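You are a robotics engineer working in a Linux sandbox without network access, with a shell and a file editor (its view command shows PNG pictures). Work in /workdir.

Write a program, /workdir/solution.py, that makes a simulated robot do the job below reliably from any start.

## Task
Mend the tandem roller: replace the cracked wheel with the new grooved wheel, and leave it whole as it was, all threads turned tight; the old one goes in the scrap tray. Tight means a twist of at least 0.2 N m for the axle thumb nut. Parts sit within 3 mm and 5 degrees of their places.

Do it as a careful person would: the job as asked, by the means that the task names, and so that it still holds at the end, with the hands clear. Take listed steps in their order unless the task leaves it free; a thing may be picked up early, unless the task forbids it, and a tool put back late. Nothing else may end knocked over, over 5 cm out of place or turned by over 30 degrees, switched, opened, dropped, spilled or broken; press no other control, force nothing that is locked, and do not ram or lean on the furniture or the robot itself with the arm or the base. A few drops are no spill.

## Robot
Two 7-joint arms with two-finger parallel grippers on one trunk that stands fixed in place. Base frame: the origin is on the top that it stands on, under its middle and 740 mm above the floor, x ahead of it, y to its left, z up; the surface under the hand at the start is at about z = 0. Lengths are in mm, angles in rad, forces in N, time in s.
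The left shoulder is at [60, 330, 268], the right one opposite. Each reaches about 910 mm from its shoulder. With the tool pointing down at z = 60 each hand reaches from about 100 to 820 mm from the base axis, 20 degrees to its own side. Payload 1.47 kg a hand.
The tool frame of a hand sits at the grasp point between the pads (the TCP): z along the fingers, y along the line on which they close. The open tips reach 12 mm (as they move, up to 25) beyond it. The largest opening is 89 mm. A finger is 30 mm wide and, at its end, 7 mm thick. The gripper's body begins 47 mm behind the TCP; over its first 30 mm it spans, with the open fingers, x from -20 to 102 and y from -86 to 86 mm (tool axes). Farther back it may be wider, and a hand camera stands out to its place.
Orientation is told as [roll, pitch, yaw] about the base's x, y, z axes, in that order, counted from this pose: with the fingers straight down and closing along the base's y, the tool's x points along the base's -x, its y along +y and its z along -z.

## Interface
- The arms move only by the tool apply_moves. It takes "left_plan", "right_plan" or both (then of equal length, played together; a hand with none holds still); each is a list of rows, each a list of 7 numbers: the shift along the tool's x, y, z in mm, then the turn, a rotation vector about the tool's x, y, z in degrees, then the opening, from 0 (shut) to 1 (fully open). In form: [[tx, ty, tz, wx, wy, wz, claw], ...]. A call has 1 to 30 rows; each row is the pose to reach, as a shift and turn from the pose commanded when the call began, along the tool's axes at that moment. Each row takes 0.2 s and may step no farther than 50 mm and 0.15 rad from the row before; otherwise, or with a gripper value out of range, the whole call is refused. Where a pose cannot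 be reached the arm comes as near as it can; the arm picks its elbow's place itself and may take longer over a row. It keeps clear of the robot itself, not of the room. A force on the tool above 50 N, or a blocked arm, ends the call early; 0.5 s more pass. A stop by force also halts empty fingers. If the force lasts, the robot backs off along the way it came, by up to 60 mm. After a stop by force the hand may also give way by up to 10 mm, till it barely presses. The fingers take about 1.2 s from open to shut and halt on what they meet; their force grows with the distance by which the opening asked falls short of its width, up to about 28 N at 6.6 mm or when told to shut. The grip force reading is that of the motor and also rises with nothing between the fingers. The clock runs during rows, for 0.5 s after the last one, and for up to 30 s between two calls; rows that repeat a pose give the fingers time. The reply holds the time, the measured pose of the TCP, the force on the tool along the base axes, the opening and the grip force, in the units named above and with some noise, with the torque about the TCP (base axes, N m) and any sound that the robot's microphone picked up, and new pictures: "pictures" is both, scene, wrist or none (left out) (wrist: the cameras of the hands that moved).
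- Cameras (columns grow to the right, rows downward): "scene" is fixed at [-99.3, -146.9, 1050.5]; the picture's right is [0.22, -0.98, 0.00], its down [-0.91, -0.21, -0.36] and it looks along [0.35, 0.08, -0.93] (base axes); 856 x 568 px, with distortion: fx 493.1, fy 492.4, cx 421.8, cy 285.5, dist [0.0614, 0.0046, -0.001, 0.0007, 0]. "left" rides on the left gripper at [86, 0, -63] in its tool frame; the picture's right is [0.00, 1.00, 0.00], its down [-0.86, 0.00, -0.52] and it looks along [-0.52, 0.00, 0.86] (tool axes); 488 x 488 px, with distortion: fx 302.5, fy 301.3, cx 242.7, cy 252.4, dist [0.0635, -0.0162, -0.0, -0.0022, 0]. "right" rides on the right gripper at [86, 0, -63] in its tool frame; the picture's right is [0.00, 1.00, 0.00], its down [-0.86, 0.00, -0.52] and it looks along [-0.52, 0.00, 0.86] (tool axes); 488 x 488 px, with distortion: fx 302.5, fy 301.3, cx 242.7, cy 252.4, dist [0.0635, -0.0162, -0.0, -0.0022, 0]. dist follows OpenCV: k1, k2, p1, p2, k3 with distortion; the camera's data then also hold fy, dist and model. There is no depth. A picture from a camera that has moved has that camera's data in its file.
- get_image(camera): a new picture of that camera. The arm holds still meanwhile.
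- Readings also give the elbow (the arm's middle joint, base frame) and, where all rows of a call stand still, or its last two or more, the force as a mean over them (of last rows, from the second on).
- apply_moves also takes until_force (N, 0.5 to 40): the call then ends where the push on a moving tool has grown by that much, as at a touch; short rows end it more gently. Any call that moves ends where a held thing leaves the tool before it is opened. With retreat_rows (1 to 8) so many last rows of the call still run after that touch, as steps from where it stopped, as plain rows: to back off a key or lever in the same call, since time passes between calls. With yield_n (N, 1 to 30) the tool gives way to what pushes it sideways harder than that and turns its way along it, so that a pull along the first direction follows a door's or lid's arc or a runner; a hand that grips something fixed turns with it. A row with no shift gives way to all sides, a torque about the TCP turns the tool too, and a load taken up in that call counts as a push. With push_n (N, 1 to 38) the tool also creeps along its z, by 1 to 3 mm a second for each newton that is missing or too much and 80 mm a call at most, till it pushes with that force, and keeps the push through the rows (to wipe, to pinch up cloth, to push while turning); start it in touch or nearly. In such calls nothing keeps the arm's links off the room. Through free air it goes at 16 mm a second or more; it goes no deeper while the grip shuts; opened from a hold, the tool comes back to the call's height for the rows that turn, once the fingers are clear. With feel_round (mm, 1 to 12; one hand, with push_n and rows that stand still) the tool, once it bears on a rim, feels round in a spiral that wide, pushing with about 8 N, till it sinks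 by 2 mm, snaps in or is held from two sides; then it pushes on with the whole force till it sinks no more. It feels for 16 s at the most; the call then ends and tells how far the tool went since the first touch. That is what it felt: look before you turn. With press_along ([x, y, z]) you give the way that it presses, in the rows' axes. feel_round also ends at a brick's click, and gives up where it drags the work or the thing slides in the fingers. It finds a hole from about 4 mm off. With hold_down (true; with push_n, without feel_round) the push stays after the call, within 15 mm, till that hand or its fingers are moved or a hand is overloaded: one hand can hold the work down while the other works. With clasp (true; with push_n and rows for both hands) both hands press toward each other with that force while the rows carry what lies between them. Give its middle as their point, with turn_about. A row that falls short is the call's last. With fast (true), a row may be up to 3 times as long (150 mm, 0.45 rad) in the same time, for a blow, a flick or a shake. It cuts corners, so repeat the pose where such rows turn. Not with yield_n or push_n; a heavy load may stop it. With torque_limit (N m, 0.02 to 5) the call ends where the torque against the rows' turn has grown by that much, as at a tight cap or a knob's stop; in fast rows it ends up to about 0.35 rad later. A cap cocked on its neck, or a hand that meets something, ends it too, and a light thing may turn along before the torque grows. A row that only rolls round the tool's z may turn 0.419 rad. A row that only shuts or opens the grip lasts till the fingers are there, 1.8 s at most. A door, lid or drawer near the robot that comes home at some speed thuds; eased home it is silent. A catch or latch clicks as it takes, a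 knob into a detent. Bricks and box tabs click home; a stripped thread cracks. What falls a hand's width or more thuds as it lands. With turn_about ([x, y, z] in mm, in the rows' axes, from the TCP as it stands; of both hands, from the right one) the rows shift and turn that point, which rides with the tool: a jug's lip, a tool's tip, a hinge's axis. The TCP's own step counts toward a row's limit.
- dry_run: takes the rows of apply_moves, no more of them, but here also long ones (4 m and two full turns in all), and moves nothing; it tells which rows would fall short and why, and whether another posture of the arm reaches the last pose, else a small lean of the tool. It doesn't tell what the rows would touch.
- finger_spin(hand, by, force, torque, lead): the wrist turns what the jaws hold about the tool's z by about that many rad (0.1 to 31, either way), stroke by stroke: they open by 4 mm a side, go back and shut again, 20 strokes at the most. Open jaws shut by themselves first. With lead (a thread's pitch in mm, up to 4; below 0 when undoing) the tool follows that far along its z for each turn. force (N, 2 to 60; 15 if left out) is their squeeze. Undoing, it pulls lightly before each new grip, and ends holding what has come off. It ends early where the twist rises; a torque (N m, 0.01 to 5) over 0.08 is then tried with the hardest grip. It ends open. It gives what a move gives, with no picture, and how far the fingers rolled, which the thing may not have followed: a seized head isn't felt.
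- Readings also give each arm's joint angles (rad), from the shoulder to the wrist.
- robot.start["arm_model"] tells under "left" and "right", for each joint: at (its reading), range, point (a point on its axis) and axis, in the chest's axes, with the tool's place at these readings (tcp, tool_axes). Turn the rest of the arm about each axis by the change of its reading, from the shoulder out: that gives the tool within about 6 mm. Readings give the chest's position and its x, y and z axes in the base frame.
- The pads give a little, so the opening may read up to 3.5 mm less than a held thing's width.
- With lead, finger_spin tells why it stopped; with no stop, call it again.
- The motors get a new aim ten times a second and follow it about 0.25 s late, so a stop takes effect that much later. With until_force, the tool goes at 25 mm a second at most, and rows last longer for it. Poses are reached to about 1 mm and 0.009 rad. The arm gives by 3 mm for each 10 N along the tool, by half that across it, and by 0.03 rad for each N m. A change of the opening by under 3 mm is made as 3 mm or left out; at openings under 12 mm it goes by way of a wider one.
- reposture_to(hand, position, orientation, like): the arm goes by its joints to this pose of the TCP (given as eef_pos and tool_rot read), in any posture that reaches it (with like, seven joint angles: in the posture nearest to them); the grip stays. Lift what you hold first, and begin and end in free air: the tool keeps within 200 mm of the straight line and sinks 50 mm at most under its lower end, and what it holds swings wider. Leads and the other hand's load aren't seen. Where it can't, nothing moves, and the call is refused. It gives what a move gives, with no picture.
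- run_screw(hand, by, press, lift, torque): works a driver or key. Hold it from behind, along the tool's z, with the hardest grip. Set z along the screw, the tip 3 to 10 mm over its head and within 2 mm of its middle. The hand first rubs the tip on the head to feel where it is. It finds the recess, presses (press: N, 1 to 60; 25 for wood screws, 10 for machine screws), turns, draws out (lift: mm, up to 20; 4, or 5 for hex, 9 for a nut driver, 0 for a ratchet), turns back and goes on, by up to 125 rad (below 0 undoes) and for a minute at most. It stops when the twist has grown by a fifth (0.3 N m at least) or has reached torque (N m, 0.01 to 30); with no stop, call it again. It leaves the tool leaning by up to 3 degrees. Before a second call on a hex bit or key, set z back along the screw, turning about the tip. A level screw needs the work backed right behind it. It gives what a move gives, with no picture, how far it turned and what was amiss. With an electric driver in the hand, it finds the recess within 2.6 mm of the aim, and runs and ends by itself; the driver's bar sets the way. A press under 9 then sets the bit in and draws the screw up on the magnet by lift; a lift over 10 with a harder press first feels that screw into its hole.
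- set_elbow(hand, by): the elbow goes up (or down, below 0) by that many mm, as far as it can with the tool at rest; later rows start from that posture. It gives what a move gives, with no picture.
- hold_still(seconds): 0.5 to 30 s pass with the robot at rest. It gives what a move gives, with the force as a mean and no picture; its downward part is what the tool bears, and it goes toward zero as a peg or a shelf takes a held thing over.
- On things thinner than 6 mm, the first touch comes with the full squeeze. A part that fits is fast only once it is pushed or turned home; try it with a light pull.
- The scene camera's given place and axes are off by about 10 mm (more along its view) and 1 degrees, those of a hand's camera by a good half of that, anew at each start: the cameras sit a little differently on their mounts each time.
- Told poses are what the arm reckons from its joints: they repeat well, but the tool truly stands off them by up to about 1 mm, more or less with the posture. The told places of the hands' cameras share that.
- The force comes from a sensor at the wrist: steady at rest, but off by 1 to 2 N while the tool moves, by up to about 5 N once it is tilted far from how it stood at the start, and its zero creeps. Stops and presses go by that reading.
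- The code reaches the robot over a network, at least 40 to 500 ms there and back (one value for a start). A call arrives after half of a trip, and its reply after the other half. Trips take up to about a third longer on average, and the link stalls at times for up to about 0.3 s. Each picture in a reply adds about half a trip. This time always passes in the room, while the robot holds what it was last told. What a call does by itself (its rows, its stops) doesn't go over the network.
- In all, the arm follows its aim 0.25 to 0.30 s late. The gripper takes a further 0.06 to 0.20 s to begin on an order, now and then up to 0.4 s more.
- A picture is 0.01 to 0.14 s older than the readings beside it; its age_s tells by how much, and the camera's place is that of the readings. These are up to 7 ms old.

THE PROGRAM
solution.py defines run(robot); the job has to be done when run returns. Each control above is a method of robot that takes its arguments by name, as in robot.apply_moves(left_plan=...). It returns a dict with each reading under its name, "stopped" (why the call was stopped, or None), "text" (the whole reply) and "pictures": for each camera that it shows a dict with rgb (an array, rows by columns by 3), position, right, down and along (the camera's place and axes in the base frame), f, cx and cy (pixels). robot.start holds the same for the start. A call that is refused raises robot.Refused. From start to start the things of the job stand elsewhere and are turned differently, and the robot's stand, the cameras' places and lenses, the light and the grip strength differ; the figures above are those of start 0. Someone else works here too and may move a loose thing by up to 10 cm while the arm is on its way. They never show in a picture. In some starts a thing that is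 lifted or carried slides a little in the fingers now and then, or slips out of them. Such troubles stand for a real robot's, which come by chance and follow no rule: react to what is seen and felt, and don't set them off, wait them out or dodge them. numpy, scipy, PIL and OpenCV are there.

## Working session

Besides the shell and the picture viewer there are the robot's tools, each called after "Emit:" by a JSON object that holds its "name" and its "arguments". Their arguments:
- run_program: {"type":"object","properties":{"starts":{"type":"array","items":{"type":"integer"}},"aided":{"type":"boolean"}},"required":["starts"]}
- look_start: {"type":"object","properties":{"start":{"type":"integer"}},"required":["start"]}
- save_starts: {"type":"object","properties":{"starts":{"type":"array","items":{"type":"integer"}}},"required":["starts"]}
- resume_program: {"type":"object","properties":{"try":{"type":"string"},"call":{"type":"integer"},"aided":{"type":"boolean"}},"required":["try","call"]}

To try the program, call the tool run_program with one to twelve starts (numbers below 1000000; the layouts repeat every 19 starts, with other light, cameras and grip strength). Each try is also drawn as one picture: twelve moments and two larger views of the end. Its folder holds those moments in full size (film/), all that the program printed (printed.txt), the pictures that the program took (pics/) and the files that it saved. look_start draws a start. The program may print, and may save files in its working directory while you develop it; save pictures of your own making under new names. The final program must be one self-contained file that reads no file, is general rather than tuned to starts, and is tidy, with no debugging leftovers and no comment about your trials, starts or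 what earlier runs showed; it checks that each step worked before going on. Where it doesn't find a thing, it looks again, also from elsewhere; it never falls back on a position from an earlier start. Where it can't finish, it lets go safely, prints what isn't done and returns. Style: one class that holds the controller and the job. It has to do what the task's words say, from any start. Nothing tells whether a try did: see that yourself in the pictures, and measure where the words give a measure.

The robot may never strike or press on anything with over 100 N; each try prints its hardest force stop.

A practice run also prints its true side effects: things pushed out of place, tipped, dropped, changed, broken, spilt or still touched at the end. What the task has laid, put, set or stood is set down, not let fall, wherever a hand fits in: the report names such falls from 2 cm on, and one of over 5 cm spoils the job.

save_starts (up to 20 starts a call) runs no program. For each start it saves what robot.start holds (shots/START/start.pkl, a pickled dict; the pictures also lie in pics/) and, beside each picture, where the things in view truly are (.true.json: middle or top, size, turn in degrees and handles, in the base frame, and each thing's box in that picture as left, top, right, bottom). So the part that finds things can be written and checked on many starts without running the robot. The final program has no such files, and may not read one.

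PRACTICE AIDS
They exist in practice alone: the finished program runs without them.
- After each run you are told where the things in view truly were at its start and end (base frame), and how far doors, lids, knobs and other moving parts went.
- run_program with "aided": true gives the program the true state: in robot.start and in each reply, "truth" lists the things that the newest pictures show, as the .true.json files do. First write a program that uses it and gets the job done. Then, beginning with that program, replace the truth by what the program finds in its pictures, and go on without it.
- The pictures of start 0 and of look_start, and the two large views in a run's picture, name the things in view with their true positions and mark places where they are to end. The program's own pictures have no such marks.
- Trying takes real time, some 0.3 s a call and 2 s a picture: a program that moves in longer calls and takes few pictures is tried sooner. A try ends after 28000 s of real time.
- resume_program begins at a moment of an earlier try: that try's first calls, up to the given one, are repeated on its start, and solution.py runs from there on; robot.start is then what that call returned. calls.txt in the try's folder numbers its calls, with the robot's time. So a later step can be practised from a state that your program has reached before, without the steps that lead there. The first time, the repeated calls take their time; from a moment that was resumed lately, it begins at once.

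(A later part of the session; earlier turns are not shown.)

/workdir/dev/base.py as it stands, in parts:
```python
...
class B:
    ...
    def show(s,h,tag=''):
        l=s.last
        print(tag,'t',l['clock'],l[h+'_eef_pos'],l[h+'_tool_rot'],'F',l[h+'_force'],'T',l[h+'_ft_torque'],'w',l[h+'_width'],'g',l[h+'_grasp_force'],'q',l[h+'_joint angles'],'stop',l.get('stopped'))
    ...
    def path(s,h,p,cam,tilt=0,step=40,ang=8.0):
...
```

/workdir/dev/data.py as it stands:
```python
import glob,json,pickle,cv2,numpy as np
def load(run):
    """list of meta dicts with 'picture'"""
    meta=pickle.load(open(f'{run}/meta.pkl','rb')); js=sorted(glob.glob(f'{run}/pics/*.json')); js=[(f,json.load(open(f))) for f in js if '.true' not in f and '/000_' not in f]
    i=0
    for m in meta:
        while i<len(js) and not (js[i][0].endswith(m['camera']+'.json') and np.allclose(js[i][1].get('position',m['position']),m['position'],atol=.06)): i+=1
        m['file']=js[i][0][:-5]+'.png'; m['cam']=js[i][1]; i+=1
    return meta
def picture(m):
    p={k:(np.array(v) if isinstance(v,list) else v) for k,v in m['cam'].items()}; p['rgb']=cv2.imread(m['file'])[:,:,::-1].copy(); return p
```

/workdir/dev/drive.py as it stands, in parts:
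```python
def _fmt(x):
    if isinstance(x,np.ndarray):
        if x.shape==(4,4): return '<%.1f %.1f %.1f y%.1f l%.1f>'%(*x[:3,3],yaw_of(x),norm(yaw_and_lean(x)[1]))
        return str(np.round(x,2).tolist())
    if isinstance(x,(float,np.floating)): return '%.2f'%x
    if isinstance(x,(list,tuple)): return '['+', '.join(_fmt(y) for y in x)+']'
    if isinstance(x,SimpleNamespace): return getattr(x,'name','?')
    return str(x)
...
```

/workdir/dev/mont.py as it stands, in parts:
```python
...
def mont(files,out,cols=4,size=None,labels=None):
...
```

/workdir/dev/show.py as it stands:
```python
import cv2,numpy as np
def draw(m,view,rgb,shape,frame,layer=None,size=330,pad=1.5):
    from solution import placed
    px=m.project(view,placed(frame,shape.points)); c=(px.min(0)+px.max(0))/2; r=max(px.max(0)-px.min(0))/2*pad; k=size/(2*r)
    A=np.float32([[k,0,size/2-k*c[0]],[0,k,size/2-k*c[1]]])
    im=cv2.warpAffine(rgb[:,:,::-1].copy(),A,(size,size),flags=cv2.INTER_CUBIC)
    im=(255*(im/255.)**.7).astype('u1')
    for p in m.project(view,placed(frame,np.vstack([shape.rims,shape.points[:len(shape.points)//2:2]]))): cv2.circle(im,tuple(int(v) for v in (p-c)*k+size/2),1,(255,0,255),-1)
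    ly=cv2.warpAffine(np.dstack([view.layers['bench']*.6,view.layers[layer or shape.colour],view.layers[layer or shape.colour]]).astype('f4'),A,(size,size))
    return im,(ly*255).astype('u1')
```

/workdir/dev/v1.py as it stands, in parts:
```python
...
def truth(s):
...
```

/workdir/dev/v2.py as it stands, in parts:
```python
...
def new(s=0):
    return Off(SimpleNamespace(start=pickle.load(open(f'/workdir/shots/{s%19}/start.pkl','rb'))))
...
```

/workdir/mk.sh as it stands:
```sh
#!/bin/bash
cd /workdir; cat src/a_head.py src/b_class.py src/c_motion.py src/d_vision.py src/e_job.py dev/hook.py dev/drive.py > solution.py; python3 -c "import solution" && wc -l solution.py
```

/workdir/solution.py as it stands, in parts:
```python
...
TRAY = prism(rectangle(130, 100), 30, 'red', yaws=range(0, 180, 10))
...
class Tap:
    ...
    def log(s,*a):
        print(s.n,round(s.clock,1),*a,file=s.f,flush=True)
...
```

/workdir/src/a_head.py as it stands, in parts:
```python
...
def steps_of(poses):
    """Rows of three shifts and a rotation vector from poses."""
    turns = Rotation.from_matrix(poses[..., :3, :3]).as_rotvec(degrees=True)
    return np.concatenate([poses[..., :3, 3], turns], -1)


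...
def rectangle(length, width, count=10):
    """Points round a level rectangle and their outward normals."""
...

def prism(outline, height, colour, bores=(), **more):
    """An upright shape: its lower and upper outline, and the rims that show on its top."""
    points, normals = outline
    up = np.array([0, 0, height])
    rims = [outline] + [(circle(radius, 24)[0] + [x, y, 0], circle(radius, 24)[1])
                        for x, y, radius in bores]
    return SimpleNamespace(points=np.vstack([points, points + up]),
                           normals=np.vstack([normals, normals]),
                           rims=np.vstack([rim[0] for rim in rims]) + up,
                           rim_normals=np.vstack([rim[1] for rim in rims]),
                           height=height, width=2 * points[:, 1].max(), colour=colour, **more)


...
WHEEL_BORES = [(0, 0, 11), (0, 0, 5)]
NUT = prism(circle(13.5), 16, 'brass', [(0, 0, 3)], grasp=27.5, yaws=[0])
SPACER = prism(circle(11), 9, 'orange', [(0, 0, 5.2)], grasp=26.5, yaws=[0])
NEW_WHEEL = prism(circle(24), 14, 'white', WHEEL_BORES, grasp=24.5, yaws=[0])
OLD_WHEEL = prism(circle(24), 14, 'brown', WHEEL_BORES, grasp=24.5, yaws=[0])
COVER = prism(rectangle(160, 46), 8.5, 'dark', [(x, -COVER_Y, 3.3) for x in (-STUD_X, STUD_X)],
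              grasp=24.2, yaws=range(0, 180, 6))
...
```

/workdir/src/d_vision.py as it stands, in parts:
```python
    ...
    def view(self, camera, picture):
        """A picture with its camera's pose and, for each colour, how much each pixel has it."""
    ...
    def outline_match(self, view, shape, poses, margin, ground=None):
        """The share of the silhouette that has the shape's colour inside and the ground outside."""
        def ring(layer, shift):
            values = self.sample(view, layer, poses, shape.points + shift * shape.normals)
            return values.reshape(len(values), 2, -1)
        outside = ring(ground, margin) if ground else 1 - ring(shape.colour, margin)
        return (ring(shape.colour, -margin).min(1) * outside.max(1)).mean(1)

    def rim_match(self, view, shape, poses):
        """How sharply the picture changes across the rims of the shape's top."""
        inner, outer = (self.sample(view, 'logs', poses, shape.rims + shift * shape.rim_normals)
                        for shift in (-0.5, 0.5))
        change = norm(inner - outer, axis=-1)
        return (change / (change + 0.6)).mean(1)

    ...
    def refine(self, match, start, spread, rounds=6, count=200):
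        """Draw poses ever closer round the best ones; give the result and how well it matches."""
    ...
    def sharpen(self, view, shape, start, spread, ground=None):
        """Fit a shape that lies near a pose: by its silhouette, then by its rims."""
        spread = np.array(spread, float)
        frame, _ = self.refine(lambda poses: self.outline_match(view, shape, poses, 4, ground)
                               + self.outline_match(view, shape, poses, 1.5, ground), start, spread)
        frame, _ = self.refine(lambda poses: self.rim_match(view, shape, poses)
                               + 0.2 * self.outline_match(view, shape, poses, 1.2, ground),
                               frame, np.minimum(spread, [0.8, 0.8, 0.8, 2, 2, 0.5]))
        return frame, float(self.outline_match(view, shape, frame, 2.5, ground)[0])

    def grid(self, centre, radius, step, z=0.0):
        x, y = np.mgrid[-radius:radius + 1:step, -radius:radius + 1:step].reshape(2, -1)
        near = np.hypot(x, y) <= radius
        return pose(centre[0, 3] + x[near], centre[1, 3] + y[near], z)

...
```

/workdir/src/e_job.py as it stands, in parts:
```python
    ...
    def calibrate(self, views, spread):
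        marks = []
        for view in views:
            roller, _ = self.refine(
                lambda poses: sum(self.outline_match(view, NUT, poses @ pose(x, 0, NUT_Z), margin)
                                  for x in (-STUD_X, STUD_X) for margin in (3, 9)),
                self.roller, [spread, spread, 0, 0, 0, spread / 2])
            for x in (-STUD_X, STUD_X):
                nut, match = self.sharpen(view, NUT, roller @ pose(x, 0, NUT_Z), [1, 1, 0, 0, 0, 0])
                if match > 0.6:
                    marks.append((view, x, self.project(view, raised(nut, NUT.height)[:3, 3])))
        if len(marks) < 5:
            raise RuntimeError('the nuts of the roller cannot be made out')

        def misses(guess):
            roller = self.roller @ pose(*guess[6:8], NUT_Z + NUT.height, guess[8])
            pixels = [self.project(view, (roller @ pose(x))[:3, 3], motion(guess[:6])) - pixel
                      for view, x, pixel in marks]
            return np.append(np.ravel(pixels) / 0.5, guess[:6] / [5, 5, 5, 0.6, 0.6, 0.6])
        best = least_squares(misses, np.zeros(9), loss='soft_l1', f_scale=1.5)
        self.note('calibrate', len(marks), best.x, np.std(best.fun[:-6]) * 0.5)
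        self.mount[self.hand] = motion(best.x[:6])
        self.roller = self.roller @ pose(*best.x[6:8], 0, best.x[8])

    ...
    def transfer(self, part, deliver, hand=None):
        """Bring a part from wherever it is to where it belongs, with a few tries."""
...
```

View /workdir/v/a.png

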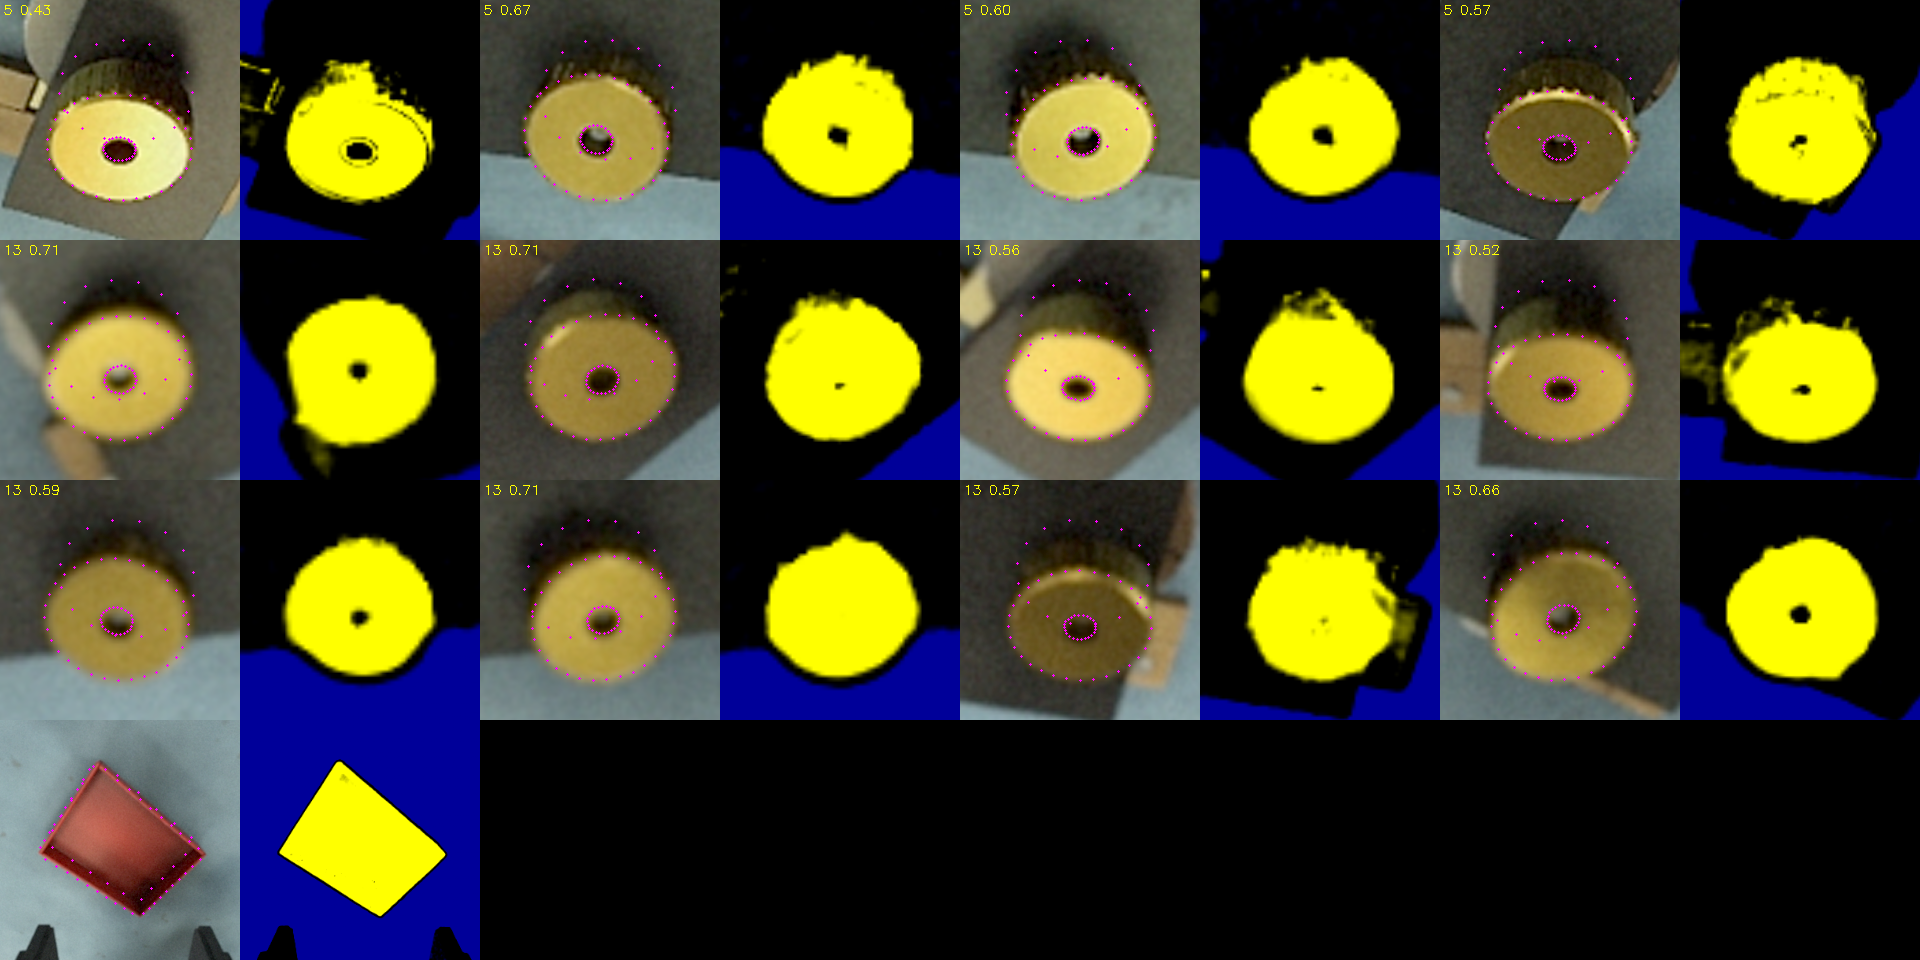

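```bash
cd /workdir && python3 - <<'E'
s=open('src/a_head.py').read()
s=s.replace("def prism(outline, height, colour, bores=(), **more):","def prism(outline, height, colour, bores=(), foot=0, **more):")
s=s.replace("points=np.vstack([points, points + up])","points=np.vstack([points + [0, 0, foot], points + up])")
s=s.replace("[(0, 0, 3)], grasp=27.5","[(0, 0, 3)], foot=10, grasp=27.5")
open('src/a_head.py','w').write(s)
s=open('src/e_job.py').read()
s=s.replace("[5, 5, 5, 0.6, 0.6, 0.6]","[5, 5, 10, 0.6, 0.6, 0.6]").replace("if match > 0.6:\n                    marks","if match > 0.5:\n                    marks")
open('src/e_job.py','w').write(s)
E
./mk.sh; cat > /tmp/t.py <<'E'
import sys; sys.path.insert(0,'/workdir/dev')
from v2 import *; import v1
for s in (5,13,6):
    run=f'runs/012_start{s}'; meta=load(run); m=new(s); t=v1.truth(s); k=[i for i,x in enumerate(meta) if x['camera']=='scene'][1]
    m.hand=meta[11]['camera']; m.roller=t['roller']; views=[m.view(x['camera'],picture(x)) for x in meta[11:k]]
    for sp in (8,1.5): m.calibrate(views,sp)
    v=m.view(m.hand,picture(meta[k+1]))
    for L,W,H in ((130,100,30),(128,98,30),(126,96,30),(124,94,30),(126,96,28),(126,96,26)):
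        sh=prism(rectangle(L,W),H,'red',yaws=[0,1]); f,q=m.sharpen(v,sh,t['tray'],[3,3,0,0,0,2],'bench'); print(s,L,W,H,v1.err(f,t['tray']),round(q,2),m.rim_match(v,sh,f[None]).round(2)*100)
E
python3 /tmp/t.py
```

```text
1117 solution.py
  ## calibrate 6 [0.54, 2.15, 8.65, -0.25, 0.31, 0.06, -0.39, 0.49, 0.33] 0.22
  ## calibrate 6 [0.24, 2.5, 7.62, -0.21, 0.38, 0.06, -0.02, -0.04, -0.13] 0.06
5 130 100 30 [-0.3  0.3  0.3] 1.0 [45.]
5 128 98 30 [-1.3  1.6  0.2] 0.51 [54.]
5 126 96 30 [-2.1  2.1  0.2] 0.5 [54.]
5 124 94 30 [-0.3  3.4  0.4] 0.25 [43.]
5 126 96 28 [-0.9 -0.5  0. ] 0.26 [55.]
5 126 96 26 [-2.2  2.9  0.3] 0.5 [32.]
  ## calibrate 14 [-1.55, 0.95, -13.26, 0.03, 0.11, -0.43, 0.86, 0.77, -0.27] 0.20
  ## calibrate 14 [-1.75, 1.06, -12.9, 0.06, 0.19, -0.58, 0.07, 0.17, 0.15] 0.26
13 130 100 30 [ 0.1  2.7 -0.2] 0.39 [41.]
13 128 98 30 [-0.9  3.6 -0.2] 0.25 [48.]
13 126 96 30 [-1.6  2.4 -0.1] 0.5 [45.]
13 124 94 30 [-2.9  0.4 -0.1] 0.25 [37.]
13 126 96 28 [1.1 2.  0.4] 0.25 [47.]
13 126 96 26 [-2.   0.9 -0.2] 0.37 [35.]
  ## calibrate 14 [0.93, -4.71, -2.85, 0.13, 0.36, -0.05, 0.45, -0.17, -0.01] 0.40
  ## calibrate 14 [0.95, -4.7, -2.85, 0.13, 0.35, -0.03, 0.0, 0.0, -0.02] 0.41
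6 130 100 30 [ 0.2  0.3 -0.1] 0.86 [38.]
6 128 98 30 [ 2.6 -2.   0. ] 0.5 [45.]
6 126 96 30 [-1.9 -1.5 -0.2] 0.37 [46.]
6 124 94 30 [-1.5 -3.5 -0.3] 0.45 [42.]
6 126 96 28 [-2.3 -0.4 -0.1] 0.25 [48.]
6 126 96 26 [-2.1 -0.6 -0.2] 0.15 [48.]
```

```bash
cd /workdir && python3 - <<'E'
s=open('src/d_vision.py').read()
old=s[s.index("        spread = np.array(spread, float)\n"):s.index("    def grid(")]
new='''        frame, _ = self.refine(lambda poses: self.outline_match(view, shape, poses, 4.5, ground)
                               + self.outline_match(view, shape, poses, 2, ground), start, spread)
        if shape is TRAY:
            return frame, float(self.outline_match(view, shape, frame, 5, ground)[0])
        frame, _ = self.refine(lambda poses: self.rim_match(view, shape, poses)
                               + 0.2 * self.outline_match(view, shape, poses, 1.2, ground),
                               frame, np.minimum(spread, [0.8, 0.8, 0.8, 2, 2, 0.5]))
        return frame, float(self.outline_match(view, shape, frame, 3, ground)[0])

'''
s=s.replace(old,new); open('src/d_vision.py','w').write(s)
E
./mk.sh; python3 dev/v2.py runs/012_start{5,6,13} | grep -v "##"
```

```text
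1118 solution.py
runs/012_start5
[-0.4  0.4  0.2] 1.2524855136871338
[np.float32(1.8687541), np.float32(0.6351822)]
tray [  -0.1    0.2 -179.7]
wheel [0.9 0.7 0. ]
wheel [1.  0.4 0. ]
runs/012_start6
[ 0.5 -0.2 -0. ] 2.9800221920013428
[np.float32(4.461049), np.float32(1.8935406)]
tray [ 0.9 -0.3  0.1]
wheel [ 0.3 -0.9  0. ]
wheel [ 0.2 -0.5  0. ]
runs/012_start13
[ 0.9  0.9 -0.1] 2.942443370819092
[np.float32(4.285714), np.float32(1.5552791)]
tray [  0.9   0.3 179.9]
wheel [-1.4 -0.6  0. ]
wheel [-1.2 -0.8  0. ]
```

Emit:
{"name": "run_program", "arguments": {"starts": [1,5,6,0], "aided": true}}

```text
start 1: the program ran to its end; ended at 717 s after 468 calls; force stops 0; side effects: none; picture: runs/013_start1/film.png
truly, at the start (base frame, mm): grooved wheel middle [679.0, 167.0, 7.0], turned 22.0 degrees; grooved wheel middle [511.0, 65.0, 13.0], turned 180.0 degrees; carriage cover middle [550.0, 57.0, 34.0], turned 180.0 degrees; axle thumb nut middle [589.0, 65.0, 45.0], turned 180.0 degrees; axle thumb nut middle [511.0, 65.0, 45.0], turned 180.0 degrees; cracked wheel middle [589.0, 65.0, 13.0], turned 180.0 degrees; scrap tray top [250.0, 80.0, 4.0], turned 180.0 degrees; scrap tray middle [250.0, 80.0, 15.0], turned 180.0 degrees; tandem roller carriage middle [550.0, 57.0, 24.0], turned 180.0 degrees; leaflet middle [667.0, -162.0, 133.0], turned -175.0 degrees
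truly, at the end (base frame, mm): grooved wheel middle [589.0, 64.0, 13.0], turned 171.0 degrees; grooved wheel middle [511.0, 65.0, 13.0], turned 180.0 degrees; carriage cover middle [550.0, 57.0, 33.0], turned 179.0 degrees; axle thumb nut middle [589.0, 65.0, 45.0], turned -83.0 degrees; axle thumb nut middle [511.0, 65.0, 45.0], turned -79.0 degrees; cracked wheel middle [250.0, 81.0, 11.0], turned -180.0 degrees; scrap tray top [250.0, 80.0, 4.0], turned 180.0 degrees; tandem roller carriage middle [550.0, 57.0, 24.0], turned 180.0 degrees; leaflet middle [667.0, -162.0, 133.0], turned -175.0 degrees; short offcut middle [304.0, -555.0, 422.0], turned -2.0 degrees; scrap tray middle [250.0, 80.0, 15.0], turned 180.0 degrees
DONE tw0.34 tw0.34

start 5: the program ran to its end; ended at 544 s after 311 calls; force stops 0; side effects: none; picture: runs/013_start5/film.png
truly, at the start (base frame, mm): grooved wheel middle [296.0, 436.0, 7.0], turned 127.0 degrees; grooved wheel middle [185.0, 211.0, 13.0], turned -90.0 degrees; carriage cover middle [193.0, 250.0, 34.0], turned -90.0 degrees; axle thumb nut middle [185.0, 289.0, 45.0], turned -90.0 degrees; axle thumb nut middle [185.0, 211.0, 45.0], turned -90.0 degrees; cracked wheel middle [185.0, 289.0, 13.0], turned -90.0 degrees; scrap tray top [170.0, -50.0, 4.0], turned -90.0 degrees; leaflet middle [523.0, 240.0, 133.0], turned -97.0 degrees; short offcut middle [805.0, 4.0, 422.0], turned 88.0 degrees; scrap tray middle [170.0, -50.0, 15.0], turned -90.0 degrees; short offcut middle [870.0, 16.0, 422.0], turned 89.0 degrees; tandem roller carriage middle [193.0, 250.0, 24.0], turned -90.0 degrees
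truly, at the end (base frame, mm): grooved wheel middle [296.0, 436.0, 7.0], turned 127.0 degrees; grooved wheel middle [186.0, 211.0, 13.0], turned -90.0 degrees; carriage cover middle [193.0, 250.0, 34.0], turned -90.0 degrees; axle thumb nut middle [284.0, 251.0, 8.0], turned -85.0 degrees; axle thumb nut middle [105.0, 191.0, 8.0], turned -146.0 degrees; cracked wheel middle [185.0, 289.0, 13.0], turned -90.0 degrees; scrap tray top [170.0, -50.0, 4.0], turned -90.0 degrees; tandem roller carriage middle [193.0, 250.0, 24.0], turned -90.0 degrees; scrap tray middle [170.0, -50.0, 15.0], turned -90.0 degrees; leaflet middle [523.0, 240.0, 133.0], turned -97.0 degrees
FAIL RuntimeError('cover: the hand cannot get at it') 303:cover:the arm did not get through (stopped in row 5 (rig 305:cover:the hand cannot get at it 307:cover:the hand cannot get at it 309:cover:the hand cannot get at it 310:cover:the hand cannot get at it 311:cover:the hand cannot get at it

start 6: the program ran to its end; ended at 816 s after 489 calls; force stops 0; side effects: none; picture: runs/013_start6/film.png
truly, at the start (base frame, mm): grooved wheel middle [339.0, 81.0, 7.0], turned -165.0 degrees; grooved wheel middle [589.0, -65.0, 13.0], turned 0.0 degrees; spacer collar middle [589.0, -65.0, 25.0], turned 0.0 degrees; carriage cover middle [550.0, -57.0, 34.0], turned 0.0 degrees; axle thumb nut middle [511.0, -65.0, 45.0], turned 0.0 degrees; axle thumb nut middle [589.0, -65.0, 45.0], turned 0.0 degrees; cracked wheel middle [511.0, -65.0, 13.0], turned 0.0 degrees; scrap tray top [850.0, -80.0, 4.0], turned 0.0 degrees; tandem roller carriage middle [550.0, -57.0, 24.0], turned 0.0 degrees; leaflet middle [661.0, 203.0, 133.0], turned -10.0 degrees
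truly, at the end (base frame, mm): grooved wheel middle [511.0, -64.0, 13.0], turned 43.0 degrees; grooved wheel middle [590.0, -65.0, 13.0], turned -1.0 degrees; carriage cover middle [550.0, -57.0, 33.0], turned 0.0 degrees; axle thumb nut middle [511.0, -64.0, 45.0], turned -68.0 degrees; axle thumb nut middle [589.0, -65.0, 45.0], turned -85.0 degrees; cracked wheel middle [831.0, -78.0, 11.0], turned 91.0 degrees; scrap tray top [850.0, -80.0, 4.0], turned 0.0 degrees; tandem roller carriage middle [550.0, -57.0, 24.0], turned 0.0 degrees; leaflet middle [661.0, 203.0, 133.0], turned -10.0 degrees; scrap tray middle [850.0, -80.0, 15.0], turned 0.0 degrees; short offcut middle [796.0, 555.0, 422.0], turned 178.0 degrees; short offcut middle [784.0, 620.0, 422.0], turned 179.0 degrees
DONE tw0.35 tw0.34

start 0: the program ran to its end; ended at 440 s after 330 calls; force stops 0; side effects: none; picture: runs/013_start0/film.png
truly, at the start (base frame, mm): grooved wheel middle [317.0, 239.0, 7.0], turned 117.0 degrees; grooved wheel middle [135.0, 61.0, 13.0], turned -90.0 degrees; carriage cover middle [143.0, 100.0, 34.0], turned -90.0 degrees; axle thumb nut middle [135.0, 139.0, 45.0], turned -90.0 degrees; axle thumb nut middle [135.0, 61.0, 45.0], turned -90.0 degrees; cracked wheel middle [135.0, 139.0, 13.0], turned -90.0 degrees; scrap tray top [120.0, -200.0, 4.0], turned -90.0 degrees; leaflet middle [494.0, 183.0, 133.0], turned -85.0 degrees; scrap tray middle [120.0, -200.0, 15.0], turned -90.0 degrees
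truly, at the end (base frame, mm): spacer collar middle [236.0, 1.0, 5.0], turned -90.0 degrees; grooved wheel middle [135.0, 62.0, 13.0], turned -90.0 degrees; spacer collar middle [135.0, 62.0, 25.0], turned -90.0 degrees; carriage cover middle [316.0, 101.0, 4.0], turned -90.0 degrees; axle thumb nut middle [55.0, 81.0, 8.0], turned -80.0 degrees; axle thumb nut middle [235.0, 101.0, 8.0], turned -73.0 degrees; cracked wheel middle [136.0, 140.0, 13.0], turned -90.0 degrees; scrap tray top [120.0, -200.0, 4.0], turned -90.0 degrees; tandem roller carriage middle [144.0, 101.0, 24.0], turned -90.0 degrees
FAIL RuntimeError('cracked wheel: it is nowhere to be seen') 238:cracked wheel:the cracked wheel left the fingers 258:cracked wheel:it is nowhere to be seen 276:cracked wheel:it is nowhere to be seen 294:cracked wheel:it is nowhere to be seen 312:cracked wheel:it is nowhere to be seen 330:cracked wheel:it is nowhere to be seen
```

```bash
cd /workdir; cat > dev/lg.sh <<'E'
#!/bin/bash
# lg.sh RUN FROM TO
awk -v a=$2 -v b=$3 '$1+0>=a && $1+0<=b' /workdir/runs/$1/log.txt | sed -e 's/<transfer.* \([lr] \[\)/ \1/; s/<fetch//; s/first_short<//; s/hand would fall short: row/SHORT/' | cut -c1-${4:-210}
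E
chmod +x dev/lg.sh; dev/lg.sh 013_start0 226 243 330; echo; dev/lg.sh 013_start5 298 306 420
```

```text
226 340.1 apply_ follow<travel<approach<take l [136.1, 140.5, 90.2] yaw -179.7 lean 0.2 F [-0.4, 0.2, 0.2] Tz 0.0 w 60.8 g 0.0 q [1.4, -0.8, -0.3, 3.1, -0.3, 0.9, -1.7]
227 340.1 pic left look<approach<take
227 340.1 ## on roller brown <135.3 140.6 6.0 y-89.7 l0.0> 0.83
227 340.1    truth cracked[136.0, 140.0, 13.0]y-90.0t0
228 341.5 apply_ follow<settle<take l [134.3, 140.9, 53.0] yaw -179.7 lean 0.2 F [0.3, 0.3, 0.1] Tz 0.0 w 60.8 g 0.0 q [1.4, -0.7, -0.4, 3.2, -0.4, 0.7, -1.7]
229 342.5 apply_ follow<settle<take l [135.6, 140.2, 51.7] yaw -179.7 lean 0.2 F [-0.5, 0.0, 0.3] Tz 0.01 w 60.8 g 0.0 q [1.4, -0.6, -0.4, 3.2, -0.4, 0.6, -1.7]
230 343.6 apply_ follow<settle<take l [135.7, 140.7, 53.0] yaw -179.7 lean 0.5 F [-0.2, -0.1, 0.0] Tz 0.0 w 60.8 g 0.1 q [1.4, -0.7, -0.4, 3.2, -0.4, 0.6, -1.7]
231 345.4 apply_ feel<take l [135.4, 141.1, 30.8] yaw -179.7 lean 0.4 F [-0.4, -0.1, 0.1] Tz 0.0 w 60.8 g 0.0 q [1.5, -0.5, -0.5, 3.2, -0.5, 0.5, -1.7]
232 346.4 apply_ follow<settle<take l [134.8, 139.8, 29.6] yaw -179.7 lean 0.3 F [0.1, 0.1, 0.1] Tz 0.01 w 60.8 g 0.0 q [1.5, -0.5, -0.5, 3.2, -0.5, 0.5, -1.6]
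233 347.5 apply_ follow<settle<take l [135.5, 141.4, 30.7] yaw -179.7 lean 0.5 F [0.1, -0.3, 0.6] Tz 0.01 w 60.8 g 0.0 q [1.5, -0.5, -0.5, 3.2, -0.5, 0.5, -1.6]
234 348.5 apply_ follow<settle<take l [135.8, 140.4, 30.7] yaw -179.7 lean 0.3 F [-0.1, -0.4, 0.4] Tz 0.01 w 60.8 g 0.1 q [1.5, -0.5, -0.5, 3.2, -0.5, 0.5, -1.6]
235 350.3 apply_ jaws<close_on<take l [135.8, 140.2, 30.8] yaw -179.7 lean 0.2 F [-0.2, 0.0, 0.7] Tz 0.01 w 47.9 g 26.8 q [1.5, -0.5, -0.5, 3.2, -0.5, 0.5, -1.6]
236 350.3 pic left look<note<take
236 350.3 ## hold cracked wheel
236 350.3    truth cracked[136.0, 140.0, 13.0]y-90.0t0
237 353.0 apply_ feel<take l [135.4, 140.7, 62.0] yaw -179.7 lean 0.2 F [-0.4, 0.1, 0.1] Tz 0.01 w 31.0 g 1.9 q [1.5, -0.7, -0.5, 3.1, -0.5, 0.7, -1.6] stopped in row 11 (left hand): the held thing left the tool; the commanded pose is now the measured one
238 353.9 apply_ feel<take l [135.7, 139.7, 62.3] yaw -179.7 lean 0.1 F [-0.2, -2.8, -0.2] Tz 0.01 w 5.8 g 27.4 q [1.5, -0.7, -0.5, 3.1, -0.5, 0.7, -1.6] stopped in row 2 (left hand): the force on the tool changed by as much as was asked; the commanded pose now lies on the row's line, as far along as the tool got
238 353.9 ## TROUBLE cracked wheel the cracked wheel left the fingers
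239 355.1 apply_ jaws<back_off l [135.4, 140.7, 62.4] yaw -179.7 lean 0.1 F [-0.1, 0.1, 0.2] Tz 0.0 w 18.0 g 0.1 q [1.5, -0.7, -0.5, 3.1, -0.5, 0.7, -1.6]
240 357.1 apply_ feel<back_off l [135.4, 140.5, 89.5] yaw -179.8 lean 0.1 F [0.3, 0.2, 0.0] Tz 0.0 w 18.0 g 0.1 q [1.5, -0.9, -0.4, 3.1, -0.4, 0.9, -1.6]
241 357.1 dry can_reach<choose<search
242 361.1 apply_ follow<travel<search<approach l [155.8, 88.1, 210.1] yaw -68.1 lean 0.3 F [-0.4, 0.2, 0.1] Tz 0.0 w 88.9 g 0.0 q [1.2, -0.7, 0.0, 2.7, 0.0, 1.2, -0.0]
243 361.1 pic left look<search<approach<take
243 361.1 ## recognise brown <134.3 142.9 0.0 y0.0 l0.0> 0.27
243 361.1    truth grooved[135.0, 62.0, 13.0]y-90.0t0 spacer [135.0, 62.0, 25.0]y-90.0t0

298 529.6 apply_ feel<lay<park r [105.0, 190.4, 38.3] yaw 0.0 lean 0.2 F [0.2, 0.4, -1.5] Tz 0.02 w 26.7 g 27.9 q [1.3, 0.5, 0.2, 2.0, -0.1, 0.7, 1.6]
299 532.4 apply_ feel<lay<park r [104.8, 190.8, 26.6] yaw 0.0 lean 0.2 F [0.2, 0.5, -0.9] Tz 0.01 w 26.7 g 28.1 q [1.3, 0.5, 0.2, 2.0, -0.1, 0.6, 1.6] stopped in row 9 (right hand): the force on the tool changed by as much as was asked; the commanded pose now lies on the row's line, as far along as the tool got
300 534.0 apply_ jaws<let_go<lay<park r [104.8, 190.8, 26.5] yaw 0.0 lean 0.2 F [0.1, 0.2, -1.0] Tz 0.02 w 38.8 g 0.0 q [1.3, 0.5, 0.2, 2.0, -0.1, 0.6, 1.6]
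301 535.6 apply_ follow<let_go<lay<park r [104.7, 189.9, 71.7] yaw 0.0 lean 0.1 F [0.0, 0.1, -1.2] Tz 0.02 w 38.8 g 0.0 q [1.3, 0.4, 0.2, 2.0, -0.1, 0.7, 1.6]
302 535.6 dry can_reach<choose<approach
303 538.0 apply_ follow<travel<approach<take r [126.6, 207.4, 85.9] yaw 23.6 lean 0.3 F [0.6, 0.2, -1.3] Tz 0.01 w 58.8 g 0.1 q [1.2, 0.4, 0.3, 1.9, -0.2, 0.8, 1.1] stops so far: 1 stopped in row 5 (right hand): the arm was blocked (arm near the robot's body); the commanded pose is now the measured one
303 538.0 ## TROUBLE cover the arm did not get through (stopped in row 5 (right hand): the arm was blocked (arm near the robot's body); the commanded pose is now the measured one)
304 539.5 apply_ feel<back_off r [125.5, 207.2, 89.8] yaw 23.6 lean 0.2 F [0.2, 0.2, -1.1] Tz 0.02 w 58.8 g 0.1 q [1.2, 0.4, 0.3, 1.9, -0.2, 0.8, 1.1] stops so far: 1
305 539.5 dry can_reach<choose<approach right SHORT 1, 2, 3, 4, 5 (row 1: the arm would meet the robot's body; short by 24.0 mm and 0.349 rad; another posture of the arm reaches the last pose)
305 539.5 ## TROUBLE cover the hand cannot get at it
306 541.1 apply_ feel<back_off r [125.5, 207.2, 89.6] yaw 23.6 lean 0.2 F [0.2, 0.3, -1.1] Tz 0.02 w 58.8 g 0.1 q [1.2, 0.4, 0.3, 1.9, -0.2, 0.8, 1.1] stops so far: 1
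```

```bash
cd /workdir; grep "##" runs/013_start1/log.txt | grep -v "## hold" | cut -c1-150; grep -h "## gap\|## grip\|ran down\|twist\|calibrate" runs/013_start6/log.txt | cut -c1-120
```

```text
33 43.0 ## leaflet <654.5 -70.4 0.0 y-175.0 l0.0> 18.77
63 70.7 ## calibrate 18 [-4.73, 0.83, 2.24, 0.7, 0.18, 0.39, -2.03, -5.7, -0.1] 0.58
63 70.7 ## calibrate 18 [-5.13, 0.96, 2.0, 0.72, 0.29, 0.42, -0.03, 0.03, 0.15] 0.43
63 70.7 ## leaflet <651.6 -69.5 0.0 y-175.3 l0.0> 23.69
66 79.4 ## on roller brass <587.4 63.9 37.0 y-180.0 l0.0> 1.00
127 183.8 ## on roller brass <508.5 63.5 37.0 y-180.0 l0.0> 1.00
188 285.5 ## on roller dark <547.6 55.9 29.0 y-179.7 l0.0> 0.88
204 307.3 ## wheels [0.9399999976158142, 0.0] [0.03999999910593033, 1.0]
207 308.7 ## on roller orange <587.2 64.4 20.0 y-180.0 l0.0> 0.78
225 332.1 ## on roller brown <586.5 64.6 6.0 y-180.0 l0.0> 0.84
238 350.6 ## recognise red <248.7 80.8 0.0 y-0.3 l0.0> 0.77
247 367.5 ## recognise red <248.2 80.5 0.0 y-0.1 l0.0> 0.98
247 367.5 ## scrapped [[0.96, <246.2 82.5 4.0 y0.0 l0.0>]]
250 372.1 ## recognise white <678.0 166.1 0.0 y0.0 l0.0> 0.87
261 386.9 ## grip [-0.5, 0.45, 0.0, 0.0, -0.0, 0.0] 0.80
265 395.1 ## gap -0.20
270 402.2 ## recognise orange <387.8 63.4 0.0 y0.0 l0.0> 0.94
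283 417.7 ## grip [0.79, 0.47, 0.0, 0.0, 0.0, -0.0] 0.95
286 423.8 ## gap -0.50
291 429.7 ## recognise dark <529.4 223.8 0.0 y-0.1 l0.0> 0.97
302 441.4 ## grip [0.14, 0.47, 0.0, -0.0, 0.0, 0.0] 0.86
306 447.7 ## gap 0.10
311 453.2 ## recognise brass <547.5 142.9 0.0 y0.0 l0.0> 0.99
321 464.1 ## grip [-0.86, -0.53, 0.0, 0.0, -0.0, -0.0] 0.72
325 469.1 ## gap 0.30
378 563.0 ## ran down 6.02
387 572.5 ## twist 0.34 5
392 578.6 ## recognise brass <448.2 142.5 0.0 y0.0 l0.0> 1.00
406 593.7 ## grip [-1.46, -0.85, 0.0, -0.0, -0.0, 0.0] 0.85
410 598.7 ## gap 2.81
412 617.0 ## gap -1.79
458 706.3 ## ran down 6.24
465 713.7 ## twist 0.34 0
63 84.2 ## calibrate 18 [1.7, -4.94, -2.31, 0.1, 0.1, -0.01, 7.05, -3.34, 0.2] 0.36
63 84.2 ## calibrate 18 [1.78, -4.85, -2.41, 0.11, 0.07, 0.05, -0.01, -0.03, -0.04] 0.32
283 453.3 ## grip [0.19, -0.18, 0.0, 0.0, 0.0, 0.0] 0.72
287 460.6 ## gap 21.30
289 480.5 ## gap -0.20
308 509.8 ## grip [-0.47, 0.35, -0.0, -0.0, -0.0, -0.0] 0.90
311 516.5 ## gap 0.10
327 536.6 ## grip [0.05, -0.15, 0.0, 0.0, -0.0, -0.0] 0.89
331 543.8 ## gap 0.40
348 564.7 ## grip [0.19, -0.23, -0.0, -0.0, 0.0, 0.0] 0.84
352 570.5 ## gap 0.10
400 666.5 ## ran down 6.02
408 676.6 ## twist 0.35 1
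424 695.7 ## grip [-0.08, -0.15, 0.0, -0.0, -0.0, -0.0] 0.86
426 699.4 ## gap 0.10
478 800.5 ## ran down 6.02
486 811.1 ## twist 0.34 4
```

```bash
cd /workdir
cat > dev/v3.py <<'E'
import sys; sys.path.insert(0,'/workdir/dev')
from v2 import *; from show import draw; from mont import mont
SH={'thumb nut':NUT,'cover':COVER,'spacer':SPACER,'new wheel':NEW_WHEEL,'cracked wheel':OLD_WHEEL}
TN={'thumb nut':'axle thumb nut','cover':'carriage cover','spacer':'spacer collar','new wheel':'grooved wheel','cracked wheel':'cracked wheel'}
A=[];L=[]
for run in sys.argv[1:]:
    s=int(run.split('start')[1]); m=new(s); print(run)
    for x in load(run):
        if 'grip' not in x or not x['load']: continue
        m.mount=x['mount']; p=picture(x); v=m.view(x['camera'],p); sh=SH[x['load']]; e=x['hand']@x['grip']
        f,q=m.sharpen(v,sh,e,[1.5,.7,0,0,0,0]); g,q2=m.sharpen(v,sh,e,[3,.7,3,0,6,0])
        T=[t for t in x['truth'] or [] if t['name']==TN[x['load']]]; T=sorted(T,key=lambda t:norm(np.array(t['centre'])-e[:3,3]))[:1]
        tt=[(np.round((inv(e)@np.append(t['centre'],1))[:3]-[0,0,sh.height/2],1).tolist(),t['tilt']) for t in T]
        print(x['n'],x['load'][:6],x['where'][5:13],_fmt(steps_of(inv(e)@f)[:2]),'%.2f %.2f'%(q,m.rim_match(v,sh,f[None])[0]),'|',_fmt(steps_of(inv(e)@g)[[0,1,2,4]]),'%.2f %.2f'%(q2,m.rim_match(v,sh,g[None])[0]),'| true',tt)
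        if 'see_grip' in x['where']: A.append(draw(m,v,p['rgb'],sh,f,pad=1.3)[0]); L.append(f"{s} {x['n']}")
if A: mont(A,'v/a.png',5,None,L)
E
python3 dev/v3.py runs/013_start1 runs/013_start6
```

```text
runs/013_start1Traceback (most recent call last):
  File "/workdir/dev/v3.py", line 14, in <module>
    print(x['n'],x['load'][:6],x['where'][5:13],_fmt(steps_of(inv(e)@f)[:2]),'%.2f %.2f'%(q,m.rim_match(v,sh,f[None])[0]),'|',_fmt(steps_of(inv(e)@g)[[0,1,2,4]]),'%.2f %.2f'%(q2,m.rim_match(v,sh,g[None])[0]),'| true',tt)
                                                ^^^^
NameError: name '_fmt' is not defined
```

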